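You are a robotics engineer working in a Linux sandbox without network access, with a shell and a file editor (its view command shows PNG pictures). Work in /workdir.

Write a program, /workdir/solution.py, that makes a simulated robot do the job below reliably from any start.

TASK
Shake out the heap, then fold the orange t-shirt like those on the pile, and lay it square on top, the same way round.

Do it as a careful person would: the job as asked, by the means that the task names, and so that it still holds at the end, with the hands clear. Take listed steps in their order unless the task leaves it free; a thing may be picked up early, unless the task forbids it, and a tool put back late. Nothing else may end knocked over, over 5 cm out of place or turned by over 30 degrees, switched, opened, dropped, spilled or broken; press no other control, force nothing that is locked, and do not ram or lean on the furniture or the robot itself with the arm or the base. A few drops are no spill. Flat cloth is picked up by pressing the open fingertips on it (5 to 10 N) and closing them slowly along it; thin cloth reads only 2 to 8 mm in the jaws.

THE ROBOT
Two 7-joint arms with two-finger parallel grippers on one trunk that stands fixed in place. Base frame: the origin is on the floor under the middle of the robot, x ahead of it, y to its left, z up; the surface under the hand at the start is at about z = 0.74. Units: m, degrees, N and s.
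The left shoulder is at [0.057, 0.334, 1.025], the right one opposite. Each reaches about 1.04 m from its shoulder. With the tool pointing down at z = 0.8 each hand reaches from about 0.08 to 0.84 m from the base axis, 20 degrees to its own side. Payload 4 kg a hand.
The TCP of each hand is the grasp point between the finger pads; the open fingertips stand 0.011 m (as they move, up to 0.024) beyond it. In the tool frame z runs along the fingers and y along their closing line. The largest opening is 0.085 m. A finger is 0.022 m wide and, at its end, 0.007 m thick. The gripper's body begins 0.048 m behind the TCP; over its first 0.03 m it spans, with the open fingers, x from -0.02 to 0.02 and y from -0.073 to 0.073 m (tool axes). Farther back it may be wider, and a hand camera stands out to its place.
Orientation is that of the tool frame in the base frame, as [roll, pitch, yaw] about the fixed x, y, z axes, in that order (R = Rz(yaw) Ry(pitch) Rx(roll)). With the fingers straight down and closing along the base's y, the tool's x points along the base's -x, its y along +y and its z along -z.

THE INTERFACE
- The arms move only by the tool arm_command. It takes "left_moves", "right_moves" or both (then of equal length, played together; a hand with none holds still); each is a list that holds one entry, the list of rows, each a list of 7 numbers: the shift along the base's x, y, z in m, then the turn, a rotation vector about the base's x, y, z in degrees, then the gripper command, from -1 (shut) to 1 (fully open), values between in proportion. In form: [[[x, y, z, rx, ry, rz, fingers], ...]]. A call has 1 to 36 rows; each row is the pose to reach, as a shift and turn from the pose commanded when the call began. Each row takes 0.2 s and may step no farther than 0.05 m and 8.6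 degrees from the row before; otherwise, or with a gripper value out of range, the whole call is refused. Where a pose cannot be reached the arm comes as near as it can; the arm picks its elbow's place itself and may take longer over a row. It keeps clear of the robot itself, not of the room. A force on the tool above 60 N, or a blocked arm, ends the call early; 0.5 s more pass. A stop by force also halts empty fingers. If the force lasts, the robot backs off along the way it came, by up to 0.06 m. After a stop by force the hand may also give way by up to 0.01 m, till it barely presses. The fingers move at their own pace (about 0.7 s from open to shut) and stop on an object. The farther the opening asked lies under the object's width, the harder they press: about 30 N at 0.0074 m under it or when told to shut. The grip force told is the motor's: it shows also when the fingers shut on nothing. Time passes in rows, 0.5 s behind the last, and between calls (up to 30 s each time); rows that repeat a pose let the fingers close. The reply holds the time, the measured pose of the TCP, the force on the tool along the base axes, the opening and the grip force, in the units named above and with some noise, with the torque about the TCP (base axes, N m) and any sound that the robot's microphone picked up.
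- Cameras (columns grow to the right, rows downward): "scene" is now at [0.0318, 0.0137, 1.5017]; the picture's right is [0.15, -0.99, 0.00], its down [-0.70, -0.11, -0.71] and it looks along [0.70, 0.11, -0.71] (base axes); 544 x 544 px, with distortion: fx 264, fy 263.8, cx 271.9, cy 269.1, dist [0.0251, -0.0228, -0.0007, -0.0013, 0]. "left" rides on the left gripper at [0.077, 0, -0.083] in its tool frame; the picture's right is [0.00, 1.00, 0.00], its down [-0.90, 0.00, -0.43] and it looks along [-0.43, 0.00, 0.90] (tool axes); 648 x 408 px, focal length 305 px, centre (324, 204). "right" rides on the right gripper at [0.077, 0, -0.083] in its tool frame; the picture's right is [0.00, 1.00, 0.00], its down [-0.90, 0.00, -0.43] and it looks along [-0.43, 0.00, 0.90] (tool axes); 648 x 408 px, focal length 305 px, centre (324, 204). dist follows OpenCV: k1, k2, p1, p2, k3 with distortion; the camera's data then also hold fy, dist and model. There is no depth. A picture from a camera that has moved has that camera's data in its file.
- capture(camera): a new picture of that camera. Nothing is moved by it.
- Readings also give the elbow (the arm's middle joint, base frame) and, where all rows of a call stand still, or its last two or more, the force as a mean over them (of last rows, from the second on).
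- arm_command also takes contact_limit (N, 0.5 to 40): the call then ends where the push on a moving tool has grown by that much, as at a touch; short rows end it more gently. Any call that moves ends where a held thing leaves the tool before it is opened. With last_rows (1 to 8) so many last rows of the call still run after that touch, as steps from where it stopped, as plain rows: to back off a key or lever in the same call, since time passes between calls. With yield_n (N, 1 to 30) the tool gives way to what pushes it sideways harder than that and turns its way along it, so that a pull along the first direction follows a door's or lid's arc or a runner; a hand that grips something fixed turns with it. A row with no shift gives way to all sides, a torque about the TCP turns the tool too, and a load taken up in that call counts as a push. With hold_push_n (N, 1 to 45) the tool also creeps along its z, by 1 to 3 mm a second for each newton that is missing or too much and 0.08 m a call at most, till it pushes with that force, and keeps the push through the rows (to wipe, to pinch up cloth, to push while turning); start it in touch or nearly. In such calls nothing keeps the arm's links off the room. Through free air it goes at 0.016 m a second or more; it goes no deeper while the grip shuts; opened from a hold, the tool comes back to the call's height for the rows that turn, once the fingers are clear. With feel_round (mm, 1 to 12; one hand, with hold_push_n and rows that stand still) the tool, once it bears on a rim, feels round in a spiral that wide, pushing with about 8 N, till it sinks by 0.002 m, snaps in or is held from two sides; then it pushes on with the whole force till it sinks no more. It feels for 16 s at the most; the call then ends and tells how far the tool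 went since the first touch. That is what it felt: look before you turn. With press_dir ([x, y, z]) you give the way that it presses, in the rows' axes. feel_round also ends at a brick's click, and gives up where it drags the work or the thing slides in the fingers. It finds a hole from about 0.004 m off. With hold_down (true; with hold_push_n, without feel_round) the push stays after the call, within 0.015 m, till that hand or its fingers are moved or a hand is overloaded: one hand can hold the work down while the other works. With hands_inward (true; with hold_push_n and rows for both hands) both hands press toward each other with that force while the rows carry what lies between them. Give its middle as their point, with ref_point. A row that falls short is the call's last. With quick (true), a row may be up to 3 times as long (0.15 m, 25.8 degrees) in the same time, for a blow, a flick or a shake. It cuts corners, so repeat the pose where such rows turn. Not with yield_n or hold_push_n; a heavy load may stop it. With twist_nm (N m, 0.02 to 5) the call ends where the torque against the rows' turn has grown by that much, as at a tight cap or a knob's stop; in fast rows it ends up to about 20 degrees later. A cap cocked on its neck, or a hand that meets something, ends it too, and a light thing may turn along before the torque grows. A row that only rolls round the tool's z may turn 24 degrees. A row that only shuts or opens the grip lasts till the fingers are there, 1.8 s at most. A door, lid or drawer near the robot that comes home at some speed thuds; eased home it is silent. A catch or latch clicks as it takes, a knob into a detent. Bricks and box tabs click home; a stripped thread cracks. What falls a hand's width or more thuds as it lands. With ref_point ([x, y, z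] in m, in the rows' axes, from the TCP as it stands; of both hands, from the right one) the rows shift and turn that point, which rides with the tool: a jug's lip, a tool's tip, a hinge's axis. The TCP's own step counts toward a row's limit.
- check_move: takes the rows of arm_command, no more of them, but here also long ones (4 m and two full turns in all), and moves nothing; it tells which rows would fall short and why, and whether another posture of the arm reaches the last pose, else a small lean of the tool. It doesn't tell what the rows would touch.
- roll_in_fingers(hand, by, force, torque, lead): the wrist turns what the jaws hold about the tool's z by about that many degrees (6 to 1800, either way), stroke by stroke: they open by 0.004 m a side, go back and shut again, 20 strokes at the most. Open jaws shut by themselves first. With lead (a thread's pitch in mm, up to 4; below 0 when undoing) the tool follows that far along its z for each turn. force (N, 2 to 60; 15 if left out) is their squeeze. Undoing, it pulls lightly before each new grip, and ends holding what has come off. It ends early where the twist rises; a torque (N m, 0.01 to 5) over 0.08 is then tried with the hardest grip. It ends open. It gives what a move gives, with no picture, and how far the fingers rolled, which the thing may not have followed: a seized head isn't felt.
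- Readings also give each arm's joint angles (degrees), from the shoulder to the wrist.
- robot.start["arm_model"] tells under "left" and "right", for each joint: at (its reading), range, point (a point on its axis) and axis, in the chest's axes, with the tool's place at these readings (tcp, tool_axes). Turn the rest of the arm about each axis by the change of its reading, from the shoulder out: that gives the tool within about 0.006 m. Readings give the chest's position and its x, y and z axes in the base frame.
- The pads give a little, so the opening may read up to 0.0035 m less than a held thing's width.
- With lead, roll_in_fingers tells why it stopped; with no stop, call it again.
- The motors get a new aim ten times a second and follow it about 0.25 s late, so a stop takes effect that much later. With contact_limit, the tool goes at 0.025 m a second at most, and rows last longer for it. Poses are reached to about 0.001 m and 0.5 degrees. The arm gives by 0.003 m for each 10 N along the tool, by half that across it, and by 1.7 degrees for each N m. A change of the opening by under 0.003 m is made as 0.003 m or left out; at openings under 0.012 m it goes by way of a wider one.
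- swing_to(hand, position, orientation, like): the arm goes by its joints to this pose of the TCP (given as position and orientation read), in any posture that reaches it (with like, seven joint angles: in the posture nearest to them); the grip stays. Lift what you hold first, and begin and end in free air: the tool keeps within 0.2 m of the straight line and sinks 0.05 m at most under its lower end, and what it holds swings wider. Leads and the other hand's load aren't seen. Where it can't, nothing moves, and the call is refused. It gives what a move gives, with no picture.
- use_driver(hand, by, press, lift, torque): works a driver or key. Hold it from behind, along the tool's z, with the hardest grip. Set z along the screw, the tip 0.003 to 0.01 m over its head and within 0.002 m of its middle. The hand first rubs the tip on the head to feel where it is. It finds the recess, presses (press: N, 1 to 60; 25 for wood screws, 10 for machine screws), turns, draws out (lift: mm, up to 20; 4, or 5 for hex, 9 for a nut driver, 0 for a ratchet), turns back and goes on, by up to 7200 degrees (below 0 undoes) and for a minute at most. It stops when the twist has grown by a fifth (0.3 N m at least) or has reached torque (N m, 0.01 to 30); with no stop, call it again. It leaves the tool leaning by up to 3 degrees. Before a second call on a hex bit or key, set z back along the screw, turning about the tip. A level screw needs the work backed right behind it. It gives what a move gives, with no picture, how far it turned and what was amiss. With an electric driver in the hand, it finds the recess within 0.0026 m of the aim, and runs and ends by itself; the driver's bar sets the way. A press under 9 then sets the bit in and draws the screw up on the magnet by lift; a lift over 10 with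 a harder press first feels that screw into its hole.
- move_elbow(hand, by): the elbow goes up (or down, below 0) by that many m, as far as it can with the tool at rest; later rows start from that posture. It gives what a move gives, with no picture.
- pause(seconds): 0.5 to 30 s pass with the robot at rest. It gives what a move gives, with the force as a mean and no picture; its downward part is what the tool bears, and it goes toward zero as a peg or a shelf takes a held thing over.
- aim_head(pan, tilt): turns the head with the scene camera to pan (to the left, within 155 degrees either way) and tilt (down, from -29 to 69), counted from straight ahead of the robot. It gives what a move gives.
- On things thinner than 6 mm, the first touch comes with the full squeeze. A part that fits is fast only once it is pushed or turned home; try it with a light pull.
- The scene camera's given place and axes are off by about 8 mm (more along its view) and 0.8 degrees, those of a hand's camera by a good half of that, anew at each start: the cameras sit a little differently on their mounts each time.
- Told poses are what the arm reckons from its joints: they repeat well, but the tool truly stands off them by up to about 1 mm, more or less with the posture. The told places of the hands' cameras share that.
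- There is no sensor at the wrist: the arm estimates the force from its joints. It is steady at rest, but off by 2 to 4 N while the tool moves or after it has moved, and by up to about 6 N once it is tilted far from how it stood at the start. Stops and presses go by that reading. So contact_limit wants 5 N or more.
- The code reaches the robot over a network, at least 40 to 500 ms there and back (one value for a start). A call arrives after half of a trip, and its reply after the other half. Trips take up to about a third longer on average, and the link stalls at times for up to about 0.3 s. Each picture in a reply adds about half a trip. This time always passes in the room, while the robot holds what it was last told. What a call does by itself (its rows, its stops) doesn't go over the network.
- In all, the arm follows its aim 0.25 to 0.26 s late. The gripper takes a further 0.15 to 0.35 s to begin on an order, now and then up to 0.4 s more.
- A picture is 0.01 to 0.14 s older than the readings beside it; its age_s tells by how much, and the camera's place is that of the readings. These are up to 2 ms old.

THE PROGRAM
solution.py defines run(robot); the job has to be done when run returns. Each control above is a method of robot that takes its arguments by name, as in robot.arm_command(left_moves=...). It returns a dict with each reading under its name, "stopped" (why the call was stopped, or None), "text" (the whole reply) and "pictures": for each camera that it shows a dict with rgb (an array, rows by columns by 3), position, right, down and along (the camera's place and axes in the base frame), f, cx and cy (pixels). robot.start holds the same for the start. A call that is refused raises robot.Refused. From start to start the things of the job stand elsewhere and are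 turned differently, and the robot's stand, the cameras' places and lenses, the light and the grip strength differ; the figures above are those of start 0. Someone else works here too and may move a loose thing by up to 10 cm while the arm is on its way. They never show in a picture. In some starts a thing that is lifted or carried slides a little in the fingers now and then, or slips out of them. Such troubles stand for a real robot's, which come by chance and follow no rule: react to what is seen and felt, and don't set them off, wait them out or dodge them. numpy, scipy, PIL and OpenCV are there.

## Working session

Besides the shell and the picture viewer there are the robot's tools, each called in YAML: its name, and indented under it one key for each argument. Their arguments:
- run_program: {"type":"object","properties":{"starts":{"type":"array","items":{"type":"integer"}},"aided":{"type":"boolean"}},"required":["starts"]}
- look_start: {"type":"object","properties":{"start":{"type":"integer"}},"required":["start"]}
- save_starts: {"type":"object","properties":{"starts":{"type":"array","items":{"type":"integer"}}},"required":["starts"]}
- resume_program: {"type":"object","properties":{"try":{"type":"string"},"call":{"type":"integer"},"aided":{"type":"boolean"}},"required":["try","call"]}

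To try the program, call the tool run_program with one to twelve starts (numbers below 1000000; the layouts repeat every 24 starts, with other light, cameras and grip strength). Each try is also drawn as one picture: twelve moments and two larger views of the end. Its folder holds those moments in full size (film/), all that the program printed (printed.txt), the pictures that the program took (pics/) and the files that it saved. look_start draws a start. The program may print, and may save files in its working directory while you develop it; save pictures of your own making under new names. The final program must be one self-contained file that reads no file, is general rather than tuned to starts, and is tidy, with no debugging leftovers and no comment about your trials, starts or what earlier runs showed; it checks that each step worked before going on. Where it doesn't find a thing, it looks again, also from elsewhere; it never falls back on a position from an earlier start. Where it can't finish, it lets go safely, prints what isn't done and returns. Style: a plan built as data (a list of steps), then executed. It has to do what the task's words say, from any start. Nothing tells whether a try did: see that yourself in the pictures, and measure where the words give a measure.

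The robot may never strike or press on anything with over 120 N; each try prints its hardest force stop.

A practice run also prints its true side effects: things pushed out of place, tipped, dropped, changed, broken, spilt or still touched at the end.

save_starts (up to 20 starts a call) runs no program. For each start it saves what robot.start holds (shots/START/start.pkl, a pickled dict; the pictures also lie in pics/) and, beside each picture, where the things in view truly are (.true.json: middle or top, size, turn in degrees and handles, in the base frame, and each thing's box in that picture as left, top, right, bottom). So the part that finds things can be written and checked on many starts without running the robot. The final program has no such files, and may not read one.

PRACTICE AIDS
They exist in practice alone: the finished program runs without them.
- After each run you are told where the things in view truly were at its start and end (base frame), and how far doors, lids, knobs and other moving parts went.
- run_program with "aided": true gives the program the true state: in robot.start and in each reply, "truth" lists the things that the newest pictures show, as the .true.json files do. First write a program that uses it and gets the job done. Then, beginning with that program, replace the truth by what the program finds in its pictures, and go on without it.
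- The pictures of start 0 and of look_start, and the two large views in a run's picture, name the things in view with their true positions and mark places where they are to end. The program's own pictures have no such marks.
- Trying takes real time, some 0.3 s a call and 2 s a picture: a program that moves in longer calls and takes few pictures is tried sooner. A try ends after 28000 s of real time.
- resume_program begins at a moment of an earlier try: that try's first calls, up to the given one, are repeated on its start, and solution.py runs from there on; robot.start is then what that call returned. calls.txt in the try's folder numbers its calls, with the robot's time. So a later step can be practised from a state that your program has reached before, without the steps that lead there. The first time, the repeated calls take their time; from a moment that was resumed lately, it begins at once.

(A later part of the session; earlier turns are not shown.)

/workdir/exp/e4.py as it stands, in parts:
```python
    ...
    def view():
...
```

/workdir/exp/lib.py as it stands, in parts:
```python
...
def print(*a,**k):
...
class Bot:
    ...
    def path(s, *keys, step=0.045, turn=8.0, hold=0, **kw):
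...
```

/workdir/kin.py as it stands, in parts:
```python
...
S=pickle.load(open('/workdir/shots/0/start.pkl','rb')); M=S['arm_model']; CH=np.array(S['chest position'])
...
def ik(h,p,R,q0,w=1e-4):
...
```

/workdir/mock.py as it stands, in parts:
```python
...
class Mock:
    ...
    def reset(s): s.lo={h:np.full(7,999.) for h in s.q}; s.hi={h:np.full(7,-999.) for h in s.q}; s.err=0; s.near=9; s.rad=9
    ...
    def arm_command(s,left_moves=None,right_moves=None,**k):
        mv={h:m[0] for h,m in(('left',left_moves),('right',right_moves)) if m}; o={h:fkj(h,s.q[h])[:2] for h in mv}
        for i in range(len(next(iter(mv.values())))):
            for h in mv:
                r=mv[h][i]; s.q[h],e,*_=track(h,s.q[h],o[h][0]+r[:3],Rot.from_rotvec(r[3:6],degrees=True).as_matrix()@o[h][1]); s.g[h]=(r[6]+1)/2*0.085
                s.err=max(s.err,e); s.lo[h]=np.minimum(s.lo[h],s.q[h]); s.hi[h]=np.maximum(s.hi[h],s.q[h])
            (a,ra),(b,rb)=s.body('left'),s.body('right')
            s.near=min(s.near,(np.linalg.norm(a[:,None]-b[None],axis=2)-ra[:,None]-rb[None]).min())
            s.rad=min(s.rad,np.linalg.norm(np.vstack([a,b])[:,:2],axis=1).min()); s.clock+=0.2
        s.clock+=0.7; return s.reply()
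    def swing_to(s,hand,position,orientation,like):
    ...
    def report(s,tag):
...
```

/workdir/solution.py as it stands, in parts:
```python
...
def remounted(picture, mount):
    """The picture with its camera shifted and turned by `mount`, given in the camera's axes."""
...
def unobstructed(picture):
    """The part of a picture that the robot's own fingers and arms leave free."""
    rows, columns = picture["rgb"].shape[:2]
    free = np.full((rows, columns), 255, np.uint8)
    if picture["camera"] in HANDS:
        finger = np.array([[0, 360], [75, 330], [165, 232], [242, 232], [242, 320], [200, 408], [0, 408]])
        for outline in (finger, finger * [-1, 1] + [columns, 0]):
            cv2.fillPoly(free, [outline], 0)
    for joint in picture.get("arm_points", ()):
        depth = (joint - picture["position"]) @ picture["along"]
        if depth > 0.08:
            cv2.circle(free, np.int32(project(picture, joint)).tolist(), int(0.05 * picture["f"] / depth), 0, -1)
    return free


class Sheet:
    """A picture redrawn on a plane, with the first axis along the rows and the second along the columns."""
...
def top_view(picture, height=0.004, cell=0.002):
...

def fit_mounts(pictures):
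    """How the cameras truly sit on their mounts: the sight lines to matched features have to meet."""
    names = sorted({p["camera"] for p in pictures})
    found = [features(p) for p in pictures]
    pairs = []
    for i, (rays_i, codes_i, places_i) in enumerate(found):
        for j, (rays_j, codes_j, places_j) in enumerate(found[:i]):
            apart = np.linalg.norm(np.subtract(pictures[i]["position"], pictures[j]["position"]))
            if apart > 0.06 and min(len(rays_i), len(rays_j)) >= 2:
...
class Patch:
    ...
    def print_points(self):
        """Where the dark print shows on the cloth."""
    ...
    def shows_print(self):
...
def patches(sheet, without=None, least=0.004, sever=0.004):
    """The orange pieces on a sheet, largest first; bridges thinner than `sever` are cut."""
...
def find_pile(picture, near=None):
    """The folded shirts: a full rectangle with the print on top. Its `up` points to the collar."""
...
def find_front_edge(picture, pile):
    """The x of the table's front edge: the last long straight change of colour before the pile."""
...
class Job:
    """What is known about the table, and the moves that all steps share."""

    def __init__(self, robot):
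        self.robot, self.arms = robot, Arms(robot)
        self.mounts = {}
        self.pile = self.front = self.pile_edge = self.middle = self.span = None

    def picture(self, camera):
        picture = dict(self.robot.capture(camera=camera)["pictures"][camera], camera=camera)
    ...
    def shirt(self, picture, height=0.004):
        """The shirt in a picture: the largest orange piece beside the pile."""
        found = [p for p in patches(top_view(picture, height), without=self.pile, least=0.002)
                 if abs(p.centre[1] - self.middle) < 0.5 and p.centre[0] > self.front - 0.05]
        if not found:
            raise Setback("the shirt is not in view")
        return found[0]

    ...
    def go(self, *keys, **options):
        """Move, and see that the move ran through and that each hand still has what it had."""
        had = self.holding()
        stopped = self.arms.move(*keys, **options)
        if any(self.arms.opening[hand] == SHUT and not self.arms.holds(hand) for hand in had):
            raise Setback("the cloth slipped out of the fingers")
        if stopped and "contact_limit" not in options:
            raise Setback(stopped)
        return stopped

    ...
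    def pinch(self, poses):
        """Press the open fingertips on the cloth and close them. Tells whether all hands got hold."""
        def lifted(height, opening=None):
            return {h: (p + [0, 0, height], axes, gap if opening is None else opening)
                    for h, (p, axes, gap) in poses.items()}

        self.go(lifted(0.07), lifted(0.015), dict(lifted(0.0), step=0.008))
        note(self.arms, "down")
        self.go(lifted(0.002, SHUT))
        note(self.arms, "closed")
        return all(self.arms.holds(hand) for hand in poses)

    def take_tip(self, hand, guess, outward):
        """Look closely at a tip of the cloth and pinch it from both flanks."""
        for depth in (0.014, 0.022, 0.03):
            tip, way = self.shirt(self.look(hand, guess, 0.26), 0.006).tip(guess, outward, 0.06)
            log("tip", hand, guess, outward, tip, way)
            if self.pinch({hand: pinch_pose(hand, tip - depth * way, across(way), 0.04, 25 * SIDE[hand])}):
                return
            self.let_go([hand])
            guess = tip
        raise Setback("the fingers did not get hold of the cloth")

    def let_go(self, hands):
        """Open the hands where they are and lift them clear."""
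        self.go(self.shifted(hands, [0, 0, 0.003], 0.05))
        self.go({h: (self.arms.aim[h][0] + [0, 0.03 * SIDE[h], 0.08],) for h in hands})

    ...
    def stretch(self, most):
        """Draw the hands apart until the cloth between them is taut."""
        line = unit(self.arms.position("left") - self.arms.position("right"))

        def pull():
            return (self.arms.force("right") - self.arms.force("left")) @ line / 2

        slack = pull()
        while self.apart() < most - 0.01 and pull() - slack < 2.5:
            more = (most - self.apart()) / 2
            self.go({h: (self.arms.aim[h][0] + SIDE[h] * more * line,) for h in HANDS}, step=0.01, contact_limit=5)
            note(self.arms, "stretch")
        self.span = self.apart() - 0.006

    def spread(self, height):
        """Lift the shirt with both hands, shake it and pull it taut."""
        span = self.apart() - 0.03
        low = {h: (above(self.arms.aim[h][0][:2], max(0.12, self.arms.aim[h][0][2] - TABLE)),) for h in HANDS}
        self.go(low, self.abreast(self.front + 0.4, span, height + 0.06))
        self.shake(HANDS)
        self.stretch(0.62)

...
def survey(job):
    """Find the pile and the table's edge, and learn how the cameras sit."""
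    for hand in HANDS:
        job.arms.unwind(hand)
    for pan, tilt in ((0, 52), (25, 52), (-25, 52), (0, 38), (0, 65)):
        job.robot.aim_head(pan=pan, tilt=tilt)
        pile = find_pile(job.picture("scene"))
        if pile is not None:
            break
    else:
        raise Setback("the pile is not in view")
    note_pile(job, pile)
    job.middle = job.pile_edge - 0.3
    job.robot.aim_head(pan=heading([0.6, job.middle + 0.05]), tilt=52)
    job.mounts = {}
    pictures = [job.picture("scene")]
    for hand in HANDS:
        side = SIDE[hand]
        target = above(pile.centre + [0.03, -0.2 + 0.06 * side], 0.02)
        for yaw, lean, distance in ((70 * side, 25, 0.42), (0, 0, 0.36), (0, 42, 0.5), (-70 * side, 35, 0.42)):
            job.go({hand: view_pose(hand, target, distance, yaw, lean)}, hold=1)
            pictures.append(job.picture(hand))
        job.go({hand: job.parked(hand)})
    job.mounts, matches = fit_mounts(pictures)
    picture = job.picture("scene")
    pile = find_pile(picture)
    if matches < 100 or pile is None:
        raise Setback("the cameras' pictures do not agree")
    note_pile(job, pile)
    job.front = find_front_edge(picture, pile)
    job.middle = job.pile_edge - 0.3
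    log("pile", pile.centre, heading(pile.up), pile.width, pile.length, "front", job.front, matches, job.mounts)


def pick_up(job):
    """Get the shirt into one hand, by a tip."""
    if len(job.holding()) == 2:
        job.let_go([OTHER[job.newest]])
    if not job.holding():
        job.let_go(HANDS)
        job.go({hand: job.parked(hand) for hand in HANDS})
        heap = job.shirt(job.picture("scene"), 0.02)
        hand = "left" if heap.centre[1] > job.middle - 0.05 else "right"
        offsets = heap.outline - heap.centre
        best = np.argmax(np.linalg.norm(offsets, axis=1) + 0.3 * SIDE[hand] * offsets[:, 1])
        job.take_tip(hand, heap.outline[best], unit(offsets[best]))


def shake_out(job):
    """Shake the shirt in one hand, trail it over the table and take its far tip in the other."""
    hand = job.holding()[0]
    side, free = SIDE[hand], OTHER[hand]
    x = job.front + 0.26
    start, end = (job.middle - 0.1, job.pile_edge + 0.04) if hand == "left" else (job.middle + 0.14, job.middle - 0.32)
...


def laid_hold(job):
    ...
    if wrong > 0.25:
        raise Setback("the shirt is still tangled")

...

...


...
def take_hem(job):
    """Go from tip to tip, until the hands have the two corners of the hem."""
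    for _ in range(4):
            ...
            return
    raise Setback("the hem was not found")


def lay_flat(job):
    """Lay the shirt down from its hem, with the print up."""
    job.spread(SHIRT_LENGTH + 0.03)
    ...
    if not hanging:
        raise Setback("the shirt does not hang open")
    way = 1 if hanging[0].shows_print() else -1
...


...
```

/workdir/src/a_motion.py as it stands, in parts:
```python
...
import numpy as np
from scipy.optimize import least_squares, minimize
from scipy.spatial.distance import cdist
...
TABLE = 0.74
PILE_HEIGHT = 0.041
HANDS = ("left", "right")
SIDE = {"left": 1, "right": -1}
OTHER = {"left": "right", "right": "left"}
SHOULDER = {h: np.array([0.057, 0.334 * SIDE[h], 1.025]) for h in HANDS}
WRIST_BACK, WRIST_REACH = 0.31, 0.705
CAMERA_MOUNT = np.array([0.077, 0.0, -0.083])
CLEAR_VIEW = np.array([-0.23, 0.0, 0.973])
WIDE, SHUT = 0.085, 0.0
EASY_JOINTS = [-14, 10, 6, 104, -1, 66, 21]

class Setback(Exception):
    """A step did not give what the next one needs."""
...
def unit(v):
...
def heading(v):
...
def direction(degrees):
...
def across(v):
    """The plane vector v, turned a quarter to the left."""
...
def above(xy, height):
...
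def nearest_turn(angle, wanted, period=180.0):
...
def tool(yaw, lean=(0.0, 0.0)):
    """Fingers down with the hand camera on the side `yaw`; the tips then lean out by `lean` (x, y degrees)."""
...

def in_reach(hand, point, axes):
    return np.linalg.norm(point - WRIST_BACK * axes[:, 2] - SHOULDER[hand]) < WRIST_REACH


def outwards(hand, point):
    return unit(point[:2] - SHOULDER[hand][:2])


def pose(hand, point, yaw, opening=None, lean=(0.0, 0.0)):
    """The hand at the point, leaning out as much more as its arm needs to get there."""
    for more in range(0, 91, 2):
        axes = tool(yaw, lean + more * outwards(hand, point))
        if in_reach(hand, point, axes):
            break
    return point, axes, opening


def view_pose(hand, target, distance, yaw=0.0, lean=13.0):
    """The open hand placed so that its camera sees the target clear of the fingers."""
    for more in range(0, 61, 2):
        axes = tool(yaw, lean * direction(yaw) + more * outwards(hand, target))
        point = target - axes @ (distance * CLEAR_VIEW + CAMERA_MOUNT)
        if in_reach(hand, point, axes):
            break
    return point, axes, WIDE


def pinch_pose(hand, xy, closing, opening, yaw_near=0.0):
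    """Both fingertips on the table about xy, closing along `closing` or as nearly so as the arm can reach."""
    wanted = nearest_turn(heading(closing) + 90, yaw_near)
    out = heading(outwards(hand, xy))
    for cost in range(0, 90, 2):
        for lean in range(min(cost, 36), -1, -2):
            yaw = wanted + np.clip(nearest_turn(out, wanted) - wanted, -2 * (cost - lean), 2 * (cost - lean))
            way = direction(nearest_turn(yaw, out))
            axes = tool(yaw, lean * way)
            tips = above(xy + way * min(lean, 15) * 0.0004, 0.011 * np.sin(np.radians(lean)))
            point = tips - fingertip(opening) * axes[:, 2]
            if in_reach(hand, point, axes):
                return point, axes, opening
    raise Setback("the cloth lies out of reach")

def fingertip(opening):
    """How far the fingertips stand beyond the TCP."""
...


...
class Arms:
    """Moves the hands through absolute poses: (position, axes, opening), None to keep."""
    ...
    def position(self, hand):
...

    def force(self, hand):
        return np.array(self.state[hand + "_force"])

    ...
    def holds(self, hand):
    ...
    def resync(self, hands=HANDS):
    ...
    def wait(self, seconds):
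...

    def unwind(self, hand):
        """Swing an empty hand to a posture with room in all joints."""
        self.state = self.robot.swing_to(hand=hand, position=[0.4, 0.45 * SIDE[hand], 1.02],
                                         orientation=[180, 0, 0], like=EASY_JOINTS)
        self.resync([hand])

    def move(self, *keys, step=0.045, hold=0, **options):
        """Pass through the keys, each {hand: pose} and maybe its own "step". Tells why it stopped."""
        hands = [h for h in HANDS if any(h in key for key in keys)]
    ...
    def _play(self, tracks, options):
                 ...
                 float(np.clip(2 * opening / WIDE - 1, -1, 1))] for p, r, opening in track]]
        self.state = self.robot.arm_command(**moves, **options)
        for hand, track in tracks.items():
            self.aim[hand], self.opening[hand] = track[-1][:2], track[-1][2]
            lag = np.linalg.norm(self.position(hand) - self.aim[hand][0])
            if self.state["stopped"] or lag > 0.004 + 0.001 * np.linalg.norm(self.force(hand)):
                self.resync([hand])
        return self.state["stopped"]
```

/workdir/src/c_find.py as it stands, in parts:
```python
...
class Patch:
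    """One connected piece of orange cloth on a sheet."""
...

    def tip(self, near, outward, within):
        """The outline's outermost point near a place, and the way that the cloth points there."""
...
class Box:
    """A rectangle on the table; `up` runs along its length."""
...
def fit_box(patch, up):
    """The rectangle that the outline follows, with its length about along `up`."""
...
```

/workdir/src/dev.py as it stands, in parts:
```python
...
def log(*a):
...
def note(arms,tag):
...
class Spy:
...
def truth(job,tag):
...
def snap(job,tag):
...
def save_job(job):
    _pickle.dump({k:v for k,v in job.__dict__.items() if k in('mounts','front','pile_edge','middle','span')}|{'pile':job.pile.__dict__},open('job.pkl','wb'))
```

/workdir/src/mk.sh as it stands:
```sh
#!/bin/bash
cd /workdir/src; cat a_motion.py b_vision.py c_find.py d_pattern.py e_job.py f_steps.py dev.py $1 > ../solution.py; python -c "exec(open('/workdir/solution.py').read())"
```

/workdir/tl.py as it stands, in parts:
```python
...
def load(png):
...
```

View /workdir/view/a.png

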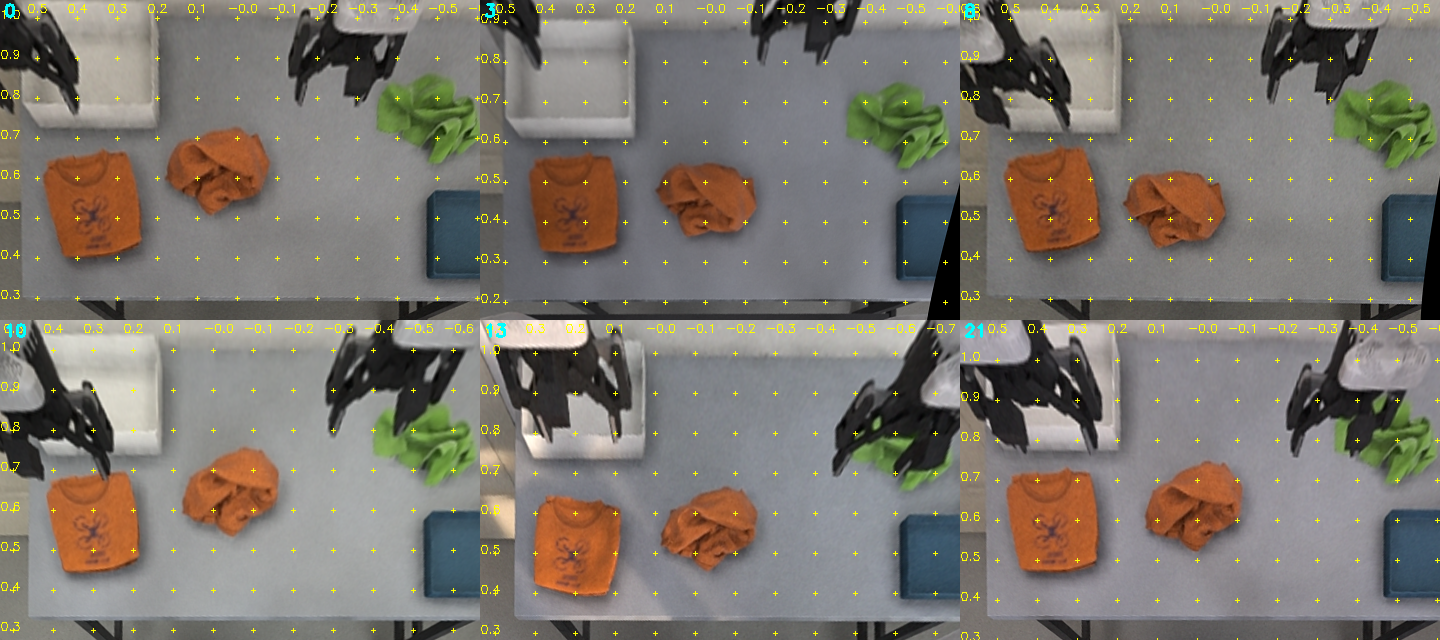

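```bash
cd /workdir/src; python - <<'E'
import re
s=open('a_motion.py').read()
s=s.replace('from scipy.optimize import least_squares, minimize','from scipy.optimize import least_squares')
s=s.replace('WRIST_BACK, WRIST_REACH = 0.31, 0.705','WRIST_BACK, WRIST_NEAREST, WRIST_FARTHEST = 0.31, 0.27, 0.705')
s=s.replace('EASY_JOINTS = [-14, 10, 6, 104, -1, 66, 21]','''HOME = {h: np.array([0.5, 0.45 * SIDE[h], 1.03]) for h in HANDS}
HOME_JOINTS = np.array([-55, 32, -62, 84, 27, 80, -15])

SHIRT_WIDTH, SHIRT_LENGTH = 0.36, 0.445
FOLDED_WIDTH, FOLDED_LENGTH = 0.212, 0.244''')
a=s.index('def in_reach'); b=s.index('def fingertip')
s=s[:a]+'''def in_reach(hand, point, axes):
    return WRIST_NEAREST < np.linalg.norm(point - WRIST_BACK * axes[:, 2] - SHOULDER[hand]) < WRIST_FARTHEST


def outwards(hand, point):
    """The way to lean the fingers so that the wrist comes into the arm's range."""
    offset = point[:2] - SHOULDER[hand][:2]
    return unit(offset) * (1 if np.linalg.norm(offset) > 0.38 or point[2] > TABLE + 0.25 else -1)


def grip_pose(hand, tips, yaw, lean=(0.0, 0.0)):
    """The shut fingertips at a point, leaning as much more as the arm needs to get there."""
    for more in range(0, 91):
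        axes = tool(yaw, lean + more * outwards(hand, tips))
        point = tips - fingertip(SHUT) * axes[:, 2]
        if in_reach(hand, point, axes):
            break
    return point, axes, None


def view_pose(hand, target, distance, yaw=0.0, lean=13.0):
    """The open hand placed so that its camera sees the target clear of the fingers."""
    for more in range(0, 61, 2):
        axes = tool(yaw, lean * direction(yaw) + more * outwards(hand, target))
        point = target - axes @ (distance * CLEAR_VIEW + CAMERA_MOUNT)
        if in_reach(hand, point, axes):
            break
    return point, axes, WIDE


def pinch_pose(hand, xy, closing, opening, yaw_near=0.0, height=0.0, lean_near=0.0):
    """Both fingertips pressed down about xy, closing along `closing` or as nearly so as the arm can reach."""
    wanted = nearest_turn(heading(closing) + 90, yaw_near)
    choices = sorted(((turn, lean) for turn in range(-90, 91, 5) for lean in range(-24, 37, 2)),
                     key=lambda c: abs(c[0]) + abs(c[1] - lean_near))
    for turn, lean in choices + [(turn, -lean) for turn, lean in choices if lean > 24]:
        way = direction(wanted + turn)
        axes = tool(wanted + turn, lean * way)
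        tips = above(xy + way * np.clip(lean, -15, 15) * 0.0004, height + 0.011 * np.sin(np.radians(abs(lean))))
        point = tips - fingertip(opening) * axes[:, 2]
        if in_reach(hand, point, axes):
            return point, axes, opening
    raise Setback("the cloth lies out of reach")


'''+s[b:]
s=s.replace("for turn, lean in choices + [(turn, -lean) for turn, lean in choices if lean > 24]:","for turn, lean in choices:")
a=s.index('    def unwind'); b=s.index('    def move(')
s=s[:a]+'''    def unwind(self, hand):
        """Swing an empty hand home, if its arm has drifted toward the limits of its joints."""
        if np.abs(self.state[hand + "_joint angles"] - HOME_JOINTS).max() > 45:
            self.state = self.robot.swing_to(hand=hand, position=HOME[hand].tolist(), orientation=[180, 0, 0],
                                             like=HOME_JOINTS.tolist())
            self.resync([hand])

'''+s[b:]
s=s.replace('''    def force(self, hand):''','''    def tips(self, hand):
        return self.position(hand) + fingertip(self.opening[hand]) * self.axes(hand)[:, 2]

    def yaw(self, hand):
        """The yaw that `tool` would be given for the hand as it stands."""
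        axes = self.aim[hand][1]
        return heading(Rotation.align_vectors([[0, 0, -1]], [axes[:, 2]])[0].apply(axes[:, 0]))

    def force(self, hand):''')
a=s.index('        self.state = self.robot.arm_command')
s=s[:a]+'''        self.state = self.robot.arm_command(**moves, **options)
        stopped = self.state["stopped"]
        for hand, track in tracks.items():
            self.aim[hand], self.opening[hand] = track[-1][:2], track[-1][2]
            lag = np.linalg.norm(self.position(hand) - self.aim[hand][0]) - 0.001 * np.linalg.norm(self.force(hand))
            if lag > 0.02 and not stopped:
                stopped = f"the {hand} hand fell short"
            if stopped or lag > 0.004:
                self.resync([hand])
        return stopped
'''
open('a_motion.py','w').write(s)
E
cat > e_job.py <<'E'

# ----------------------------------------------------------------- handling

class Job:
    """What is known about the table, and the moves that all steps share."""

    def __init__(self, robot):
        self.robot, self.arms = robot, Arms(robot)
        self.mounts = {}
        self.pile = self.pile_edge = self.front = self.near = self.middle = None
        self.span = self.hem = self.strip = None
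        self.newest = "right"

    def picture(self, camera):
        picture = dict(self.robot.capture(camera=camera)["pictures"][camera], camera=camera)
        if camera == "scene":
            picture["arm_points"] = []
            for hand in HANDS:
                tcp, back = self.arms.position(hand), -self.arms.axes(hand)[:, 2]
                joints = [tcp + 0.06 * back, tcp + WRIST_BACK * back, self.arms.state[hand + "_elbow"], SHOULDER[hand]]
                picture["arm_points"] += [p for a, b in zip(joints, joints[1:]) for p in np.linspace(a, b, 12)]
        return remounted(picture, self.mounts.get(camera, np.zeros(6)))

    def shirt(self, picture, height=0.004):
        """The shirt in a picture: the largest orange piece beside the pile."""
        found = [p for p in patches(top_view(picture, height), without=self.pile, least=0.002)
                 if abs(p.centre[1] - self.middle) < 0.5 and p.centre[0] > self.front - 0.05]
        if not found:
            raise Setback("the shirt is not in view")
        return found[0]

    def look(self, hand, xy, distance):
        """A picture from above with one hand's camera."""
        self.go({hand: view_pose(hand, above(xy, 0), distance)}, hold=1)
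        return self.picture(hand)

    def holding(self):
        return [hand for hand in HANDS if self.arms.holds(hand)]

    def go(self, *keys, **options):
        """Move, and see that the move ran through and that each hand still has what it had."""
        had = self.holding()
        stopped = self.arms.move(*keys, **options)
        if any(self.arms.opening[hand] == SHUT and not self.arms.holds(hand) for hand in had):
            raise Setback("the cloth slipped out of the fingers")
        if stopped and "contact_limit" not in options:
            raise Setback(stopped)
        return stopped

    def shifted(self, hands, shift, opening=None):
        return {hand: (self.arms.aim[hand][0] + shift, None, opening) for hand in hands}

    def park(self, hands=HANDS):
        """Take empty hands up and out of the head camera's view."""
        self.go({h: (np.maximum(self.arms.aim[h][0], [-1, -1, TABLE + 0.15]),) for h in hands},
                {h: (HOME[h], tool(0), WIDE) for h in hands})
        for hand in hands:
            self.arms.unwind(hand)

    def pinch(self, poses):
        """Press the open fingertips on the cloth and close them. Tells whether all hands got hold."""
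        def lifted(height, opening=None):
            return {h: (p + [0, 0, height], axes, gap if opening is None else opening)
                    for h, (p, axes, gap) in poses.items()}

        self.go(lifted(0.08), lifted(0.02), dict(lifted(0.0), step=0.008))
        note(self.arms, "down")
        self.go(lifted(0.002, SHUT))
        note(self.arms, "closed")
        return all(self.arms.holds(hand) for hand in poses)

    def take_tip(self, hand, guess, outward):
        """Look closely at a tip of the cloth and pinch it from both flanks."""
        for depth in (0.014, 0.022, 0.03):
            tip, way = self.shirt(self.look(hand, guess, 0.26), 0.006).tip(guess, outward, 0.06)
            log("tip", hand, guess, outward, tip, way)
            if self.pinch({hand: pinch_pose(hand, tip - depth * way, across(way), 0.04, 15 * SIDE[hand])}):
                self.newest = hand
                return
            self.let_go([hand])
            guess = tip
        raise Setback("the fingers did not get hold of the cloth")

    def let_go(self, hands):
        """Open the hands where they are and lift them clear."""
        self.go(self.shifted(hands, [0, 0, 0.003], 0.05))
        self.go({h: (self.arms.aim[h][0] + [0, 0.03 * SIDE[h], 0.08],) for h in hands})

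    def set_down(self, way, opening=0.03):
        """Release an edge that was just laid down, and brush it flat along `way`."""
        self.go(self.shifted(HANDS, [0, 0, 0], opening))
        self.go(self.shifted(HANDS, [*0.02 * way, 0.004]), self.shifted(HANDS, [*0.04 * way, 0.05]), step=0.015)

    def shake(self, hands):
        strokes = [self.shifted(hands, [0, 0, z]) for z in (-0.09, -0.09, 0, 0) * 2]
        self.go(*strokes, step=0.1, quick=True)

    def line(self, middle, height, turn=0.0, yaws=(50, -50), splay=0.0):
        """Both hands holding a line of cloth: side by side, or turned from there to the left."""
        left = direction(90 + turn)
        return {h: grip_pose(h, above(middle + SIDE[h] * self.span / 2 * left, height), yaw, -splay * SIDE[h] * left)
                for h, yaw in zip(HANDS, yaws)}

    def held_line(self):
        """The middle and the turn of the line between the hands; notes its length."""
        left, right = (self.arms.tips(hand)[:2] for hand in HANDS)
        self.span = float(np.linalg.norm(left - right))
        return (left + right) / 2, nearest_turn(heading(left - right) - 90, 0, 360)

    def abreast(self, x, height):
        """Both hands side by side over the free part of the table."""
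        return self.line(np.array([x, min(self.middle, self.pile_edge - 0.045 - self.span / 2)]), height, splay=15)

    def stretch(self, most):
        """Draw the hands apart until the cloth between them is taut."""
        line = direction(90 + self.held_line()[1])

        def pull():
            return (self.arms.force("right") - self.arms.force("left"))[:2] @ line / 2

        slack = pull()
        while self.span < most - 0.01 and pull() - slack < 2.5:
            more = np.array([*line, 0]) * (most - self.span) / 2
            self.go({h: (self.arms.aim[h][0] + SIDE[h] * more,) for h in HANDS}, step=0.01, contact_limit=5)
            self.held_line()
            note(self.arms, "stretch")
        self.span -= 0.008

    def spread(self, height):
        """Lift the shirt with both hands, shake it and pull it taut."""
        self.held_line()
        self.span -= 0.02
        self.go({h: (np.maximum(self.arms.aim[h][0], [-1, -1, TABLE + 0.12]),) for h in HANDS},
                self.abreast(self.front + 0.4, height + 0.05))
        self.shake(HANDS)
        self.stretch(0.64)

    def lay(self, drop, end, way, height, **line):
        """Lower the hanging shirt while drawing it over the table along `way`, until the hands are at `end`."""
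        self.go(self.line(end - way * (drop + 0.02), drop + 0.03, **line), hold=2)
        self.go(*[self.line(end - way * (part * drop + 0.02), part * drop + 0.02, **line) for part in (0.66, 0.33, 0.08)],
                self.line(end, height, **line), step=0.035)

E
cat > f_steps.py <<'E'

# -------------------------------------------------------------------- steps

def note_pile(job, pile):
    job.pile = pile
    job.pile_edge = pile.corners()[:, 1].min()


def survey(job):
    """Find the pile and the table's edge, and learn how the cameras sit."""
    for hand in HANDS:
        job.arms.unwind(hand)
    for pan, tilt in ((0, 52), (25, 52), (-25, 52), (0, 38), (0, 65)):
        job.robot.aim_head(pan=pan, tilt=tilt)
        pile = find_pile(job.picture("scene"))
        if pile is not None:
            break
    else:
        raise Setback("the pile is not in view")
    job.robot.aim_head(pan=heading([0.6, pile.centre[1] - 0.35]), tilt=52)
    job.mounts = {}
    pictures = [job.picture("scene")]
    for hand in HANDS:
        side = SIDE[hand]
        target = above([max(pile.centre[0] + 0.05, 0.58), pile.centre[1] - 0.2 + 0.06 * side], 0.02)
        for yaw, lean, distance in ((60 * side, 25, 0.42), (0, 0, 0.36), (0, 30, 0.46), (-70 * side, 30, 0.42)):
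            job.go({hand: view_pose(hand, target, distance, yaw, lean)}, hold=1)
            pictures.append(job.picture(hand))
        job.park([hand])
    job.mounts, matches = fit_mounts(pictures)
    picture = job.picture("scene")
    pile = find_pile(picture)
    if matches < 100 or pile is None:
        raise Setback("the cameras' pictures do not agree")
    note_pile(job, pile)
    job.front = find_front_edge(picture, pile)
    job.near = max(job.front + 0.04, 0.3)
    job.middle = job.pile_edge - 0.3
    log("pile", pile.centre, heading(pile.up), pile.width, pile.length, "front", job.front, matches)


def pick_up(job):
    """Get the shirt into one hand, by a tip."""
    if len(job.holding()) == 2:
        job.let_go([job.newest])
    if not job.holding():
        job.go(job.shifted(HANDS, [0, 0, 0], WIDE))
        job.park()
        heap = job.shirt(job.picture("scene"), 0.02)
        hand = "left" if heap.centre[1] > job.middle - 0.05 else "right"
        offsets = heap.outline - heap.centre
        best = np.argmax(np.linalg.norm(offsets, axis=1) + 0.3 * SIDE[hand] * offsets[:, 1])
        job.take_tip(hand, heap.outline[best], unit(offsets[best]))


def shake_out(job):
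    """Shake the shirt in one hand, trail it over the table and take its far tip in the other."""
    hand = job.holding()[0]
    side, free = SIDE[hand], OTHER[hand]
    x = max(job.front + 0.26, 0.5)
    start, end = (job.middle - 0.1, job.pile_edge + 0.04) if hand == "left" else (job.middle + 0.14, job.middle - 0.32)
    if job.arms.aim[free][0][2] < HOME[free][2] - 0.01 or job.arms.opening[free] < WIDE:
        job.park([free])
    job.go({hand: grip_pose(hand, np.maximum(job.arms.tips(hand), [-1, -1, TABLE + 0.18]), job.arms.yaw(hand))},
           {hand: grip_pose(hand, above([x, start], 0.6), 30 * side)})
    job.shake([hand])
    job.arms.wait(0.8)
    job.go({hand: grip_pose(hand, above([x, start + 0.72 * (end - start)], 0.28), 50 * side)},
           {hand: grip_pose(hand, above([x, end], 0.24), 50 * side)}, step=0.035)
    tail = job.shirt(job.picture("scene"), 0.01)
    truth(job, "trail")
    offsets = tail.outline - [x, end]
    far = np.argmax(np.linalg.norm(offsets, axis=1) * (side * offsets[:, 1] < 0))
    job.take_tip(free, tail.outline[far], unit(offsets[far]))


def next_grips(job, shirt):
    """From the shirt as it lies behind the hands: which tips to take, to come nearer to holding its hem."""
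    middle, _ = job.held_line()
    depth, left = (shirt.outline - middle).T
    ways = {hand: unit([1, SIDE[hand]]) for hand in HANDS}
    corners = {hand: shirt.outline[np.argmax(shirt.outline @ way)] for hand, way in ways.items()}
    far = np.argmax(depth)
    nearer = "left" if left[far] > 0 else "right"
    log("laid span", job.span, "area", shirt.area, "far", depth[far], left[far], *[c - middle for c in corners.values()])
    if (corners["left"] - corners["right"])[1] > 0.27 and min(c[0] for c in corners.values()) - middle[0] > 0.27:
        return {hand: (corners[hand], ways[hand]) for hand in HANDS}
    if depth[far] > 0.3 and job.span > 0.57:
        return {nearer: (shirt.outline[far], np.array([1.0, 0.0]))}
    if depth[far] > 0.14 and job.span > 0.42 and (nearer == job.newest or job.span > 0.53):
        return {OTHER[nearer]: (shirt.outline[far], np.array([1.0, 0.0]))}
    raise Setback("the shirt is still tangled")


def take_hem(job):
    """Go from tip to tip, until the hands have the two corners of the hem."""
    for _ in range(4):
        job.spread(SHIRT_LENGTH + 0.02)
        snap(job, "spread")
        if abs(job.span - SHIRT_WIDTH + 0.03) < 0.045:
            return
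        job.span -= 0.02
        job.lay(0.38, np.array([job.near + 0.02, job.abreast(0.5, 0)["left"][0][1] - job.span / 2]), direction(180), 0.02, splay=15)
        shirt = job.shirt(job.picture("scene"), 0.008)
        truth(job, "laid")
        grips = next_grips(job, shirt)
        job.let_go(list(grips))
        for hand, (place, way) in grips.items():
            job.take_tip(hand, place, way)
    raise Setback("the hem was not found")


def lay_flat(job):
    """Lay the shirt down from its hem, with the print up."""
    corner = job.arms.tips("left")
    hanging = patches(Sheet(job.picture("scene"), corner, [0, 0, -1], [0, -1, 0], (SHIRT_LENGTH, job.span)), least=0.04)
    if not hanging:
        raise Setback("the shirt does not hang open")
    log("print", len(hanging[0].print_points()) * 4, hanging[0].area)
    if hanging[0].shows_print():
        way, end = direction(0), np.array([job.near + SHIRT_LENGTH - 0.02, job.middle])
        job.lay(SHIRT_LENGTH, end, way, 0.008, yaws=(40, -40))
    else:
        way, end = direction(-90), np.array([job.near + 0.2, job.pile_edge - 0.49])
        start, _ = job.held_line()
        job.go(*[job.line(start + part * (end - way * 0.42 - start), SHIRT_LENGTH + 0.05, 90 * part, (50 - 30 * part, -50 + 70 * part))
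                 for part in (0.25, 0.5, 0.75)])
        job.lay(SHIRT_LENGTH - 0.03, end, way, 0.008, turn=90, yaws=(20, 20))
    job.set_down(way)
    job.park()
    job.hem = end, -way
    snap(job, "flat")
E
cat > t2.py <<'E'
def run(robot):
    job=Job(Spy(robot))
    steps=[survey,pick_up,shake_out,take_hem,lay_flat]; i=0; fails=0
    while i<len(steps) and fails<3 and job.arms.state['clock']<260:
        try:
            note(job.arms,f'== #{job.robot.n} '+steps[i].__name__); steps[i](job); i+=1; save_job(job)
        except Setback as e:
            note(job.arms,'SETBACK '+str(e)); fails+=1; i=min(i,1)
        except Exception: log(_tb.format_exc()); return
    note(job.arms,f'end #{job.robot.n}')
E
sed -i 's/ d_pattern.py//' mk.sh; sed -i "s/('mounts','front','pile_edge','middle','span')/('mounts','front','near','pile_edge','middle','span','hem')/" dev.py; ./mk.sh t2.py && python - <<'E'
import sys; sys.path.insert(0,'/workdir')
from mock import *
exec(open('/workdir/solution.py').read())
for h in HANDS:
    q,e=ik(h,HOME[h],tool(0),HOME_JOINTS.astype(float),w=3e-3); print(np.round(q),e)
print(Arms(Mock()).yaw('left'))
E
```

```text
[-52.  34. -63.  82.  30.  82. -11.] 6.90432734741611e-06
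[-52.  34. -62.  82.  30.  82. -11.] 6.953031399820007e-06
179.85824784473527
```

```bash
cd /workdir/src; sed -i 's/HOME_JOINTS = .*/HOME_JOINTS = np.array([-52, 34, -63, 82, 30, 82, -11])/' a_motion.py; python - <<'E'
s=open('e_job.py').read()
a=s.index('    def abreast'); b=s.index('    def stretch')
s=s[:a]+'''    def lane(self, x):
        """Where the middle of the line belongs, for both hands to stay clear of the pile."""
        return np.array([x, min(self.middle + 0.04, self.pile_edge - 0.05 - self.span / 2)])

    def carry(self, end, height, turn, yaws=None):
        """Lift the line of cloth and take it to another place and turn. Tells the hands' yaws there."""
        start, turned = self.held_line()
        low = self.arms.tips("left")[2] - TABLE
        first = np.array([self.arms.yaw(hand) for hand in HANDS])
        last = first + turn - turned if yaws is None else np.array(yaws)
        self.go(*[self.line(start + part * (end - start), low + rise * (height - low), turned + part * (turn - turned),
                            first + part * (last - first))
                  for rise, part in ((0.3, 0), (0.5, 0.15), (0.7, 0.35), (0.85, 0.55), (1, 0.8), (1, 1))])
        return last

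'''+s[b:]
s=s.replace("self.abreast(self.front + 0.4, height + 0.05))","self.line(self.lane(self.front + 0.4), height + 0.03, splay=15))")
open('e_job.py','w').write(s)
s=open('f_steps.py').read()
s=s.replace('np.array([job.near + 0.02, job.abreast(0.5, 0)["left"][0][1] - job.span / 2])','job.lane(job.near + 0.02)')
a=s.index('        start, _ = job.held_line()'); b=s.index('    job.set_down(way)')
s=s[:a]+'''        job.carry(end - 0.42 * way, SHIRT_LENGTH + 0.03, 90, (20, 20))
        job.lay(SHIRT_LENGTH - 0.02, end, way, 0.008, turn=90, yaws=(20, 20))
'''+s[b:]
s+='''

def fold_first_side(job):
    """Lift the shirt along one fold line and lay it on its front, with that side folded over the back."""
    shirt = job.shirt(job.picture("scene"))
    hem, up = job.hem
    rows = np.arange(0.05, 0.23, 0.02)
    middles = [(shirt.edge(hem + row * up, across(up)) + shirt.edge(hem + row * up, -across(up))) / 2 for row in rows]
    widths = [np.linalg.norm(shirt.edge(hem + row * up, across(up)) - shirt.edge(hem + row * up, -across(up))) for row in rows]
    if not shirt.shows_print():
        raise Setback("the shirt lies face down")
    chest = np.median(shirt.print_points(), axis=0)
    waist = np.median(middles, axis=0)
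    up = unit(chest - waist)
    fold = waist - FOLDED_WIDTH / 2 * across(up)
    ends = {hand: shirt.edge(fold, SIDE[hand] * up) for hand in HANDS}
    log("flat", shirt.area, np.array(widths), heading(up), waist, chest, ends, np.linalg.norm(ends["left"] - ends["right"]))
    if shirt.area < 0.12:
        raise Setback("the shirt does not lie flat")
    if not job.pinch({h: pinch_pose(h, ends[h] - SIDE[h] * 0.016 * up, across(up), 0.035,
                                    nearest_turn(heading(up), 135, 360) - 180) for h in HANDS}):
        raise Setback("the fingers did not get hold of the cloth")
    job.held_line()
    yaws = job.carry(job.lane(job.near + 0.4), 0.43, 0)
    snap(job, "hang1")
    job.lay(0.38, job.lane(job.near), direction(180), 0.006, yaws=yaws)
    snap(job, "laid1")
    job.set_down(direction(180))
    job.park()
    snap(job, "fold1")


def fold_second_side(job):
    """Take the far side by its hem corner and its sleeve, and turn it over the back."""
    shirt = job.shirt(job.picture("scene"), 0.006)
    edge = np.array([shirt.edge(shirt.centre + [0, y], direction(180)) for y in np.linspace(-0.17, 0.12, 15)])
    slope, offset = np.polyfit(edge[:, 1], edge[:, 0], 1)
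    origin, out = np.array([offset, 0]), unit([1, -slope])
    left = across(out)
    corner = shirt.outline[np.argmax(shirt.outline @ (out - left))]
    sleeve = shirt.outline[np.argmax(shirt.outline @ (out + 0.3 * left))]
    edges = {"left": shirt.edge(sleeve - 0.015 * left, out), "right": shirt.edge(corner + 0.018 * left, out)}
    log("second", origin, heading(out), edges, [(e - origin) @ out for e in edges.values()])
    if not job.pinch({h: pinch_pose(h, edges[h] - 0.008 * out, out, 0.04, -90) for h in HANDS}):
        raise Setback("the fingers did not get hold of the cloth")
    snap(job, "pinched2")
    starts = {h: job.arms.tips(h)[:2] for h in HANDS}
    flaps = {h: (starts[h] - origin) @ out - FOLDED_WIDTH - 0.008 for h in HANDS}
    job.go(*[{h: grip_pose(h, above(starts[h] - flaps[h] * (1 - np.cos(a)) * out, 0.012 * a / np.pi + 0.6 * flaps[h] * np.sin(a)), -90)
              for h in HANDS} for a in np.linspace(0, np.pi, 9)[1:]], step=0.03)
    snap(job, "laid2")
    job.set_down(-out)
    job.park()
    snap(job, "fold2")


def stack(job):
    """Lift the strip by its shoulders and lay it on the pile: hem first, then the collar over it."""
    picture = job.picture("scene")
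    strip = fit_box(job.shirt(picture, 0.008), direction(90))
    shirt = job.shirt(picture, 0.008)
    pile = job.pile
    edges = {h: shirt.edge(strip.at(0, -SIDE[h] * 0.085), strip.up) for h in HANDS}
    log("strip", strip.centre, heading(strip.up), strip.width, strip.length, edges)
    if not job.pinch({h: pinch_pose(h, edges[h] - 0.01 * strip.up, strip.up, 0.04, 0, 0.002, -8 * SIDE[h]) for h in HANDS}):
        raise Setback("the fingers did not get hold of the cloth")
    hang, turn = 0.405, heading(pile.up)
    yaws = job.carry(np.array([job.near + 0.25, job.pile_edge - 0.15]), PILE_HEIGHT + hang + 0.04, turn)
    snap(job, "hang3")

    def at(up, height):
        return job.line(pile.at(up, 0), PILE_HEIGHT + height, turn, yaws)

    job.go(at(0.08, hang + 0.03), hold=3)
    snap(job, "over")
    job.go(at(0.08, hang), at(-0.02, hang - 0.1), at(-0.115, hang - 0.195), step=0.025, hold=1)
    snap(job, "half")
    job.go(at(-0.04, 0.17), at(0.03, 0.1), at(0.075, 0.04), at(0.085, 0.016), step=0.025)
    snap(job, "laid3")
    job.set_down(pile.up)
    job.park()
    job.look("left", pile.centre, 0.4)
    snap(job, "done")
'''
open('f_steps.py','w').write(s)
s=open('c_find.py').read()
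s=s.replace('''    def tip(self, near''','''    def edge(self, through, outward):
        """Where the line through a place leaves the cloth."""
        offsets = self.outline - through
        on_line = np.abs(offsets @ across(outward)) < 0.004
        if not on_line.any():
            raise Setback("the cloth does not lie as it should")
        reach = offsets[on_line] @ outward
        return through + outward * reach[reach > reach.max() - 0.006].mean()

    def tip(self, near''')
open('c_find.py','w').write(s)
s=open('t2.py').read()
s=s.replace('lay_flat]','lay_flat,fold_first_side,fold_second_side,stack]').replace("fails+=1; i=min(i,1)","fails+=1+9*(i>4); i=min(i,1)").replace('<260','<(200 if i<4 else 400)')
open('t2.py','w').write(s)
E
./mk.sh t2.py; cat > /workdir/mrun.py <<'E'
import sys,pickle; sys.path.insert(0,'/workdir')
from mock import *
import os; os.chdir('/tmp')
exec(open('/workdir/solution.py').read())
def log(*a): pass
note=snap=truth=log
HALF=np.array([[0.18,0.0],[0.18,0.28],[0.235,0.258],[0.285,0.345],[0.18,0.405],[0.065,0.445]]); PAT=np.vstack([HALF,HALF[::-1]*[-1,1]])
def patch(poly,mark=None):
    p=dict(S['pictures']['scene'],camera='scene'); sh=top_view(p); sh.seen[:]=True; sh.rgb[:]=120
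    px=lambda P:np.int32(np.round((sh.origin[:2]-P)/sh.cell))[:,::-1]
    cv2.fillPoly(sh.rgb,[px(poly)],(200,80,20))
    if mark is not None: cv2.circle(sh.rgb,px(mark[None])[0].tolist(),12,(40,30,30),-1)
    return patches(sh)[0]
def sim(s,face,verbose=True):
    _,f,px,py,yaw=pickle.load(open('/workdir/layouts.pkl','rb'))[s]
    r=Mock(); job=Job(r); job.picture=lambda c:dict(S['pictures']['scene'],camera='scene')
    note_pile(job,Box([px,py],direction(yaw),0.205,0.235)); job.front=f; job.near=max(f+0.04,0.3); job.middle=job.pile_edge-0.3
    for h in HANDS: job.arms.unwind(h)
    job.arms.opening={h:SHUT for h in HANDS}; job.span=0.33; job.go(job.line(job.lane(f+0.4),0.5,splay=15)); r.reset()
    Patch.shows_print=lambda s:face
    global patches; op=patches; patches=lambda *a,**k:[patch_] ; 
    try: lay_flat(job)
    finally: patches=op
    r.report(f'{s} flat{face:d}'); Patch.shows_print=lambda s:True
    hem,up=job.hem; job.shirt=lambda *a:patch(hem+PAT[:,1:]*up+PAT[:,:1]*across(up),hem+0.3*up)
    fold_first_side(job); r.report('first')
    o=np.array([job.near,job.pile_edge-0.465]); poly=o+np.vstack([HALF+[0.106,0],[[0,0.43],[0,0]]])
    job.shirt=lambda *a:patch(poly); fold_second_side(job); r.report('second')
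    poly=o+np.array([[0,0],[0.21,0],[0.21,0.43],[0.17,0.445],[0.04,0.445],[0,0.43]]); stack(job); r.report('stack')
patch_=patch(np.array([[.5,0],[.8,0],[.8,.3],[.5,.3]]))
for s,face in eval(sys.argv[1]):
    try: sim(s,face)
    except Setback as e: print(s,'SETBACK',e)
E
python /workdir/mrun.py '[(21,True),(13,False),(16,False),(5,True)]'
```

```text
21 SETBACK the left hand fell short
13 flat0   err101 near-0.019 rad0.18 L -50:69 28:84 -60:-33 2:95 21:39 51:117 -100:-9 | R -50:12 31:74 -57:-46 29:82 26:45 71:92 -59:19
first      err  0 near0.253 rad0.28 L -51:17 30:79 -72:-56 30:108 28:59 53:97 -9:49 | R -50:-14 13:61 -56:-17 34:134 12:31 18:92 -110:-7
second     err  0 near0.162 rad0.33 L -50:21 30:85 -70:-56 32:98 26:59 60:87 -9:48 | R -49:-15 29:57 -55:-22 69:105 17:26 38:80 -105:-7
stack      err  0 near0.008 rad0.32 L -50:18 8:66 -66:-28 35:105 5:36 54:109 -122:-9 | R -50:31 26:72 -69:-33 27:107 24:53 41:113 -93:49
16 SETBACK the left hand fell short
5 SETBACK the left hand fell short
```

```bash
cd /workdir; python - <<'E'
s=open('mock.py').read()
s=s.replace("                s.err=max(s.err,e);","                if e>0.01 and s.err<=0.01: print('   short',h,np.round(o[h][0]+r[:3],2),np.round(s.q[h]),np.round((Rot.from_rotvec(r[3:6],degrees=True).as_matrix()@o[h][1])[:,2],2))\n                s.err=max(s.err,e);")
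s=s.replace("            s.near=min(s.near,","            D=np.linalg.norm(a[:,None]-b[None],axis=2)-ra[:,None]-rb[None]\n            if D.min()<0.02 and s.near>=0.02: i_,j_=np.unravel_index(D.argmin(),D.shape); print('   near',i_,j_,np.round(a[-1],2),np.round(b[-1],2),np.round(a[i_],2))\n            s.near=min(s.near,")
open('mock.py','w').write(s)
E
python /workdir/mrun.py '[(21,True),(13,False),(16,False),(5,True)]'
```

```text
   short left [0.84 0.1  0.81] [ 17.  84. -40.   2.  40.  80. -56.] [ 0.26 -0.08 -0.96]
21 SETBACK the left hand fell short
   near 15 5 [ 0.4  -0.45  0.81] [ 0.74 -0.46  0.82] [ 0.35 -0.34  1.1 ]
   short left [ 0.4  -0.45  0.85] [ 68.  83. -36.   2.  36.  78. -85.] [ 0.16 -0.34 -0.93]
13 flat0   err101 near-0.019 rad0.18 L -50:69 28:84 -60:-33 2:95 21:39 51:117 -100:-9 | R -50:12 31:74 -57:-46 29:82 26:45 71:92 -59:19
first      err  0 near0.253 rad0.28 L -51:17 30:79 -72:-56 30:108 28:59 53:97 -9:49 | R -50:-14 13:61 -56:-17 34:134 12:31 18:92 -110:-7
second     err  0 near0.162 rad0.33 L -50:21 30:85 -70:-56 32:98 26:59 60:87 -9:48 | R -49:-15 29:57 -55:-22 69:105 17:26 38:80 -105:-7
   near 23 28 [0.56 0.03 0.91] [0.4  0.03 0.91] [0.56 0.03 1.01]
stack      err  0 near0.008 rad0.32 L -50:18 8:66 -66:-28 35:105 5:36 54:109 -122:-9 | R -50:31 26:72 -69:-33 27:107 24:53 41:113 -93:49
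   near 15 4 [ 0.34 -0.47  0.81] [ 0.67 -0.48  0.81] [ 0.3  -0.36  1.1 ]
   short left [ 0.34 -0.48  0.82] [ 72.  86. -31.   2.  31.  77. -90.] [ 0.13 -0.35 -0.93]
16 SETBACK the left hand fell short
   short left [0.76 0.11 0.82] [ 19.  84. -39.   2.  40.  99. -55.] [ 0.02 -0.01 -1.  ]
5 SETBACK the left hand fell short
```

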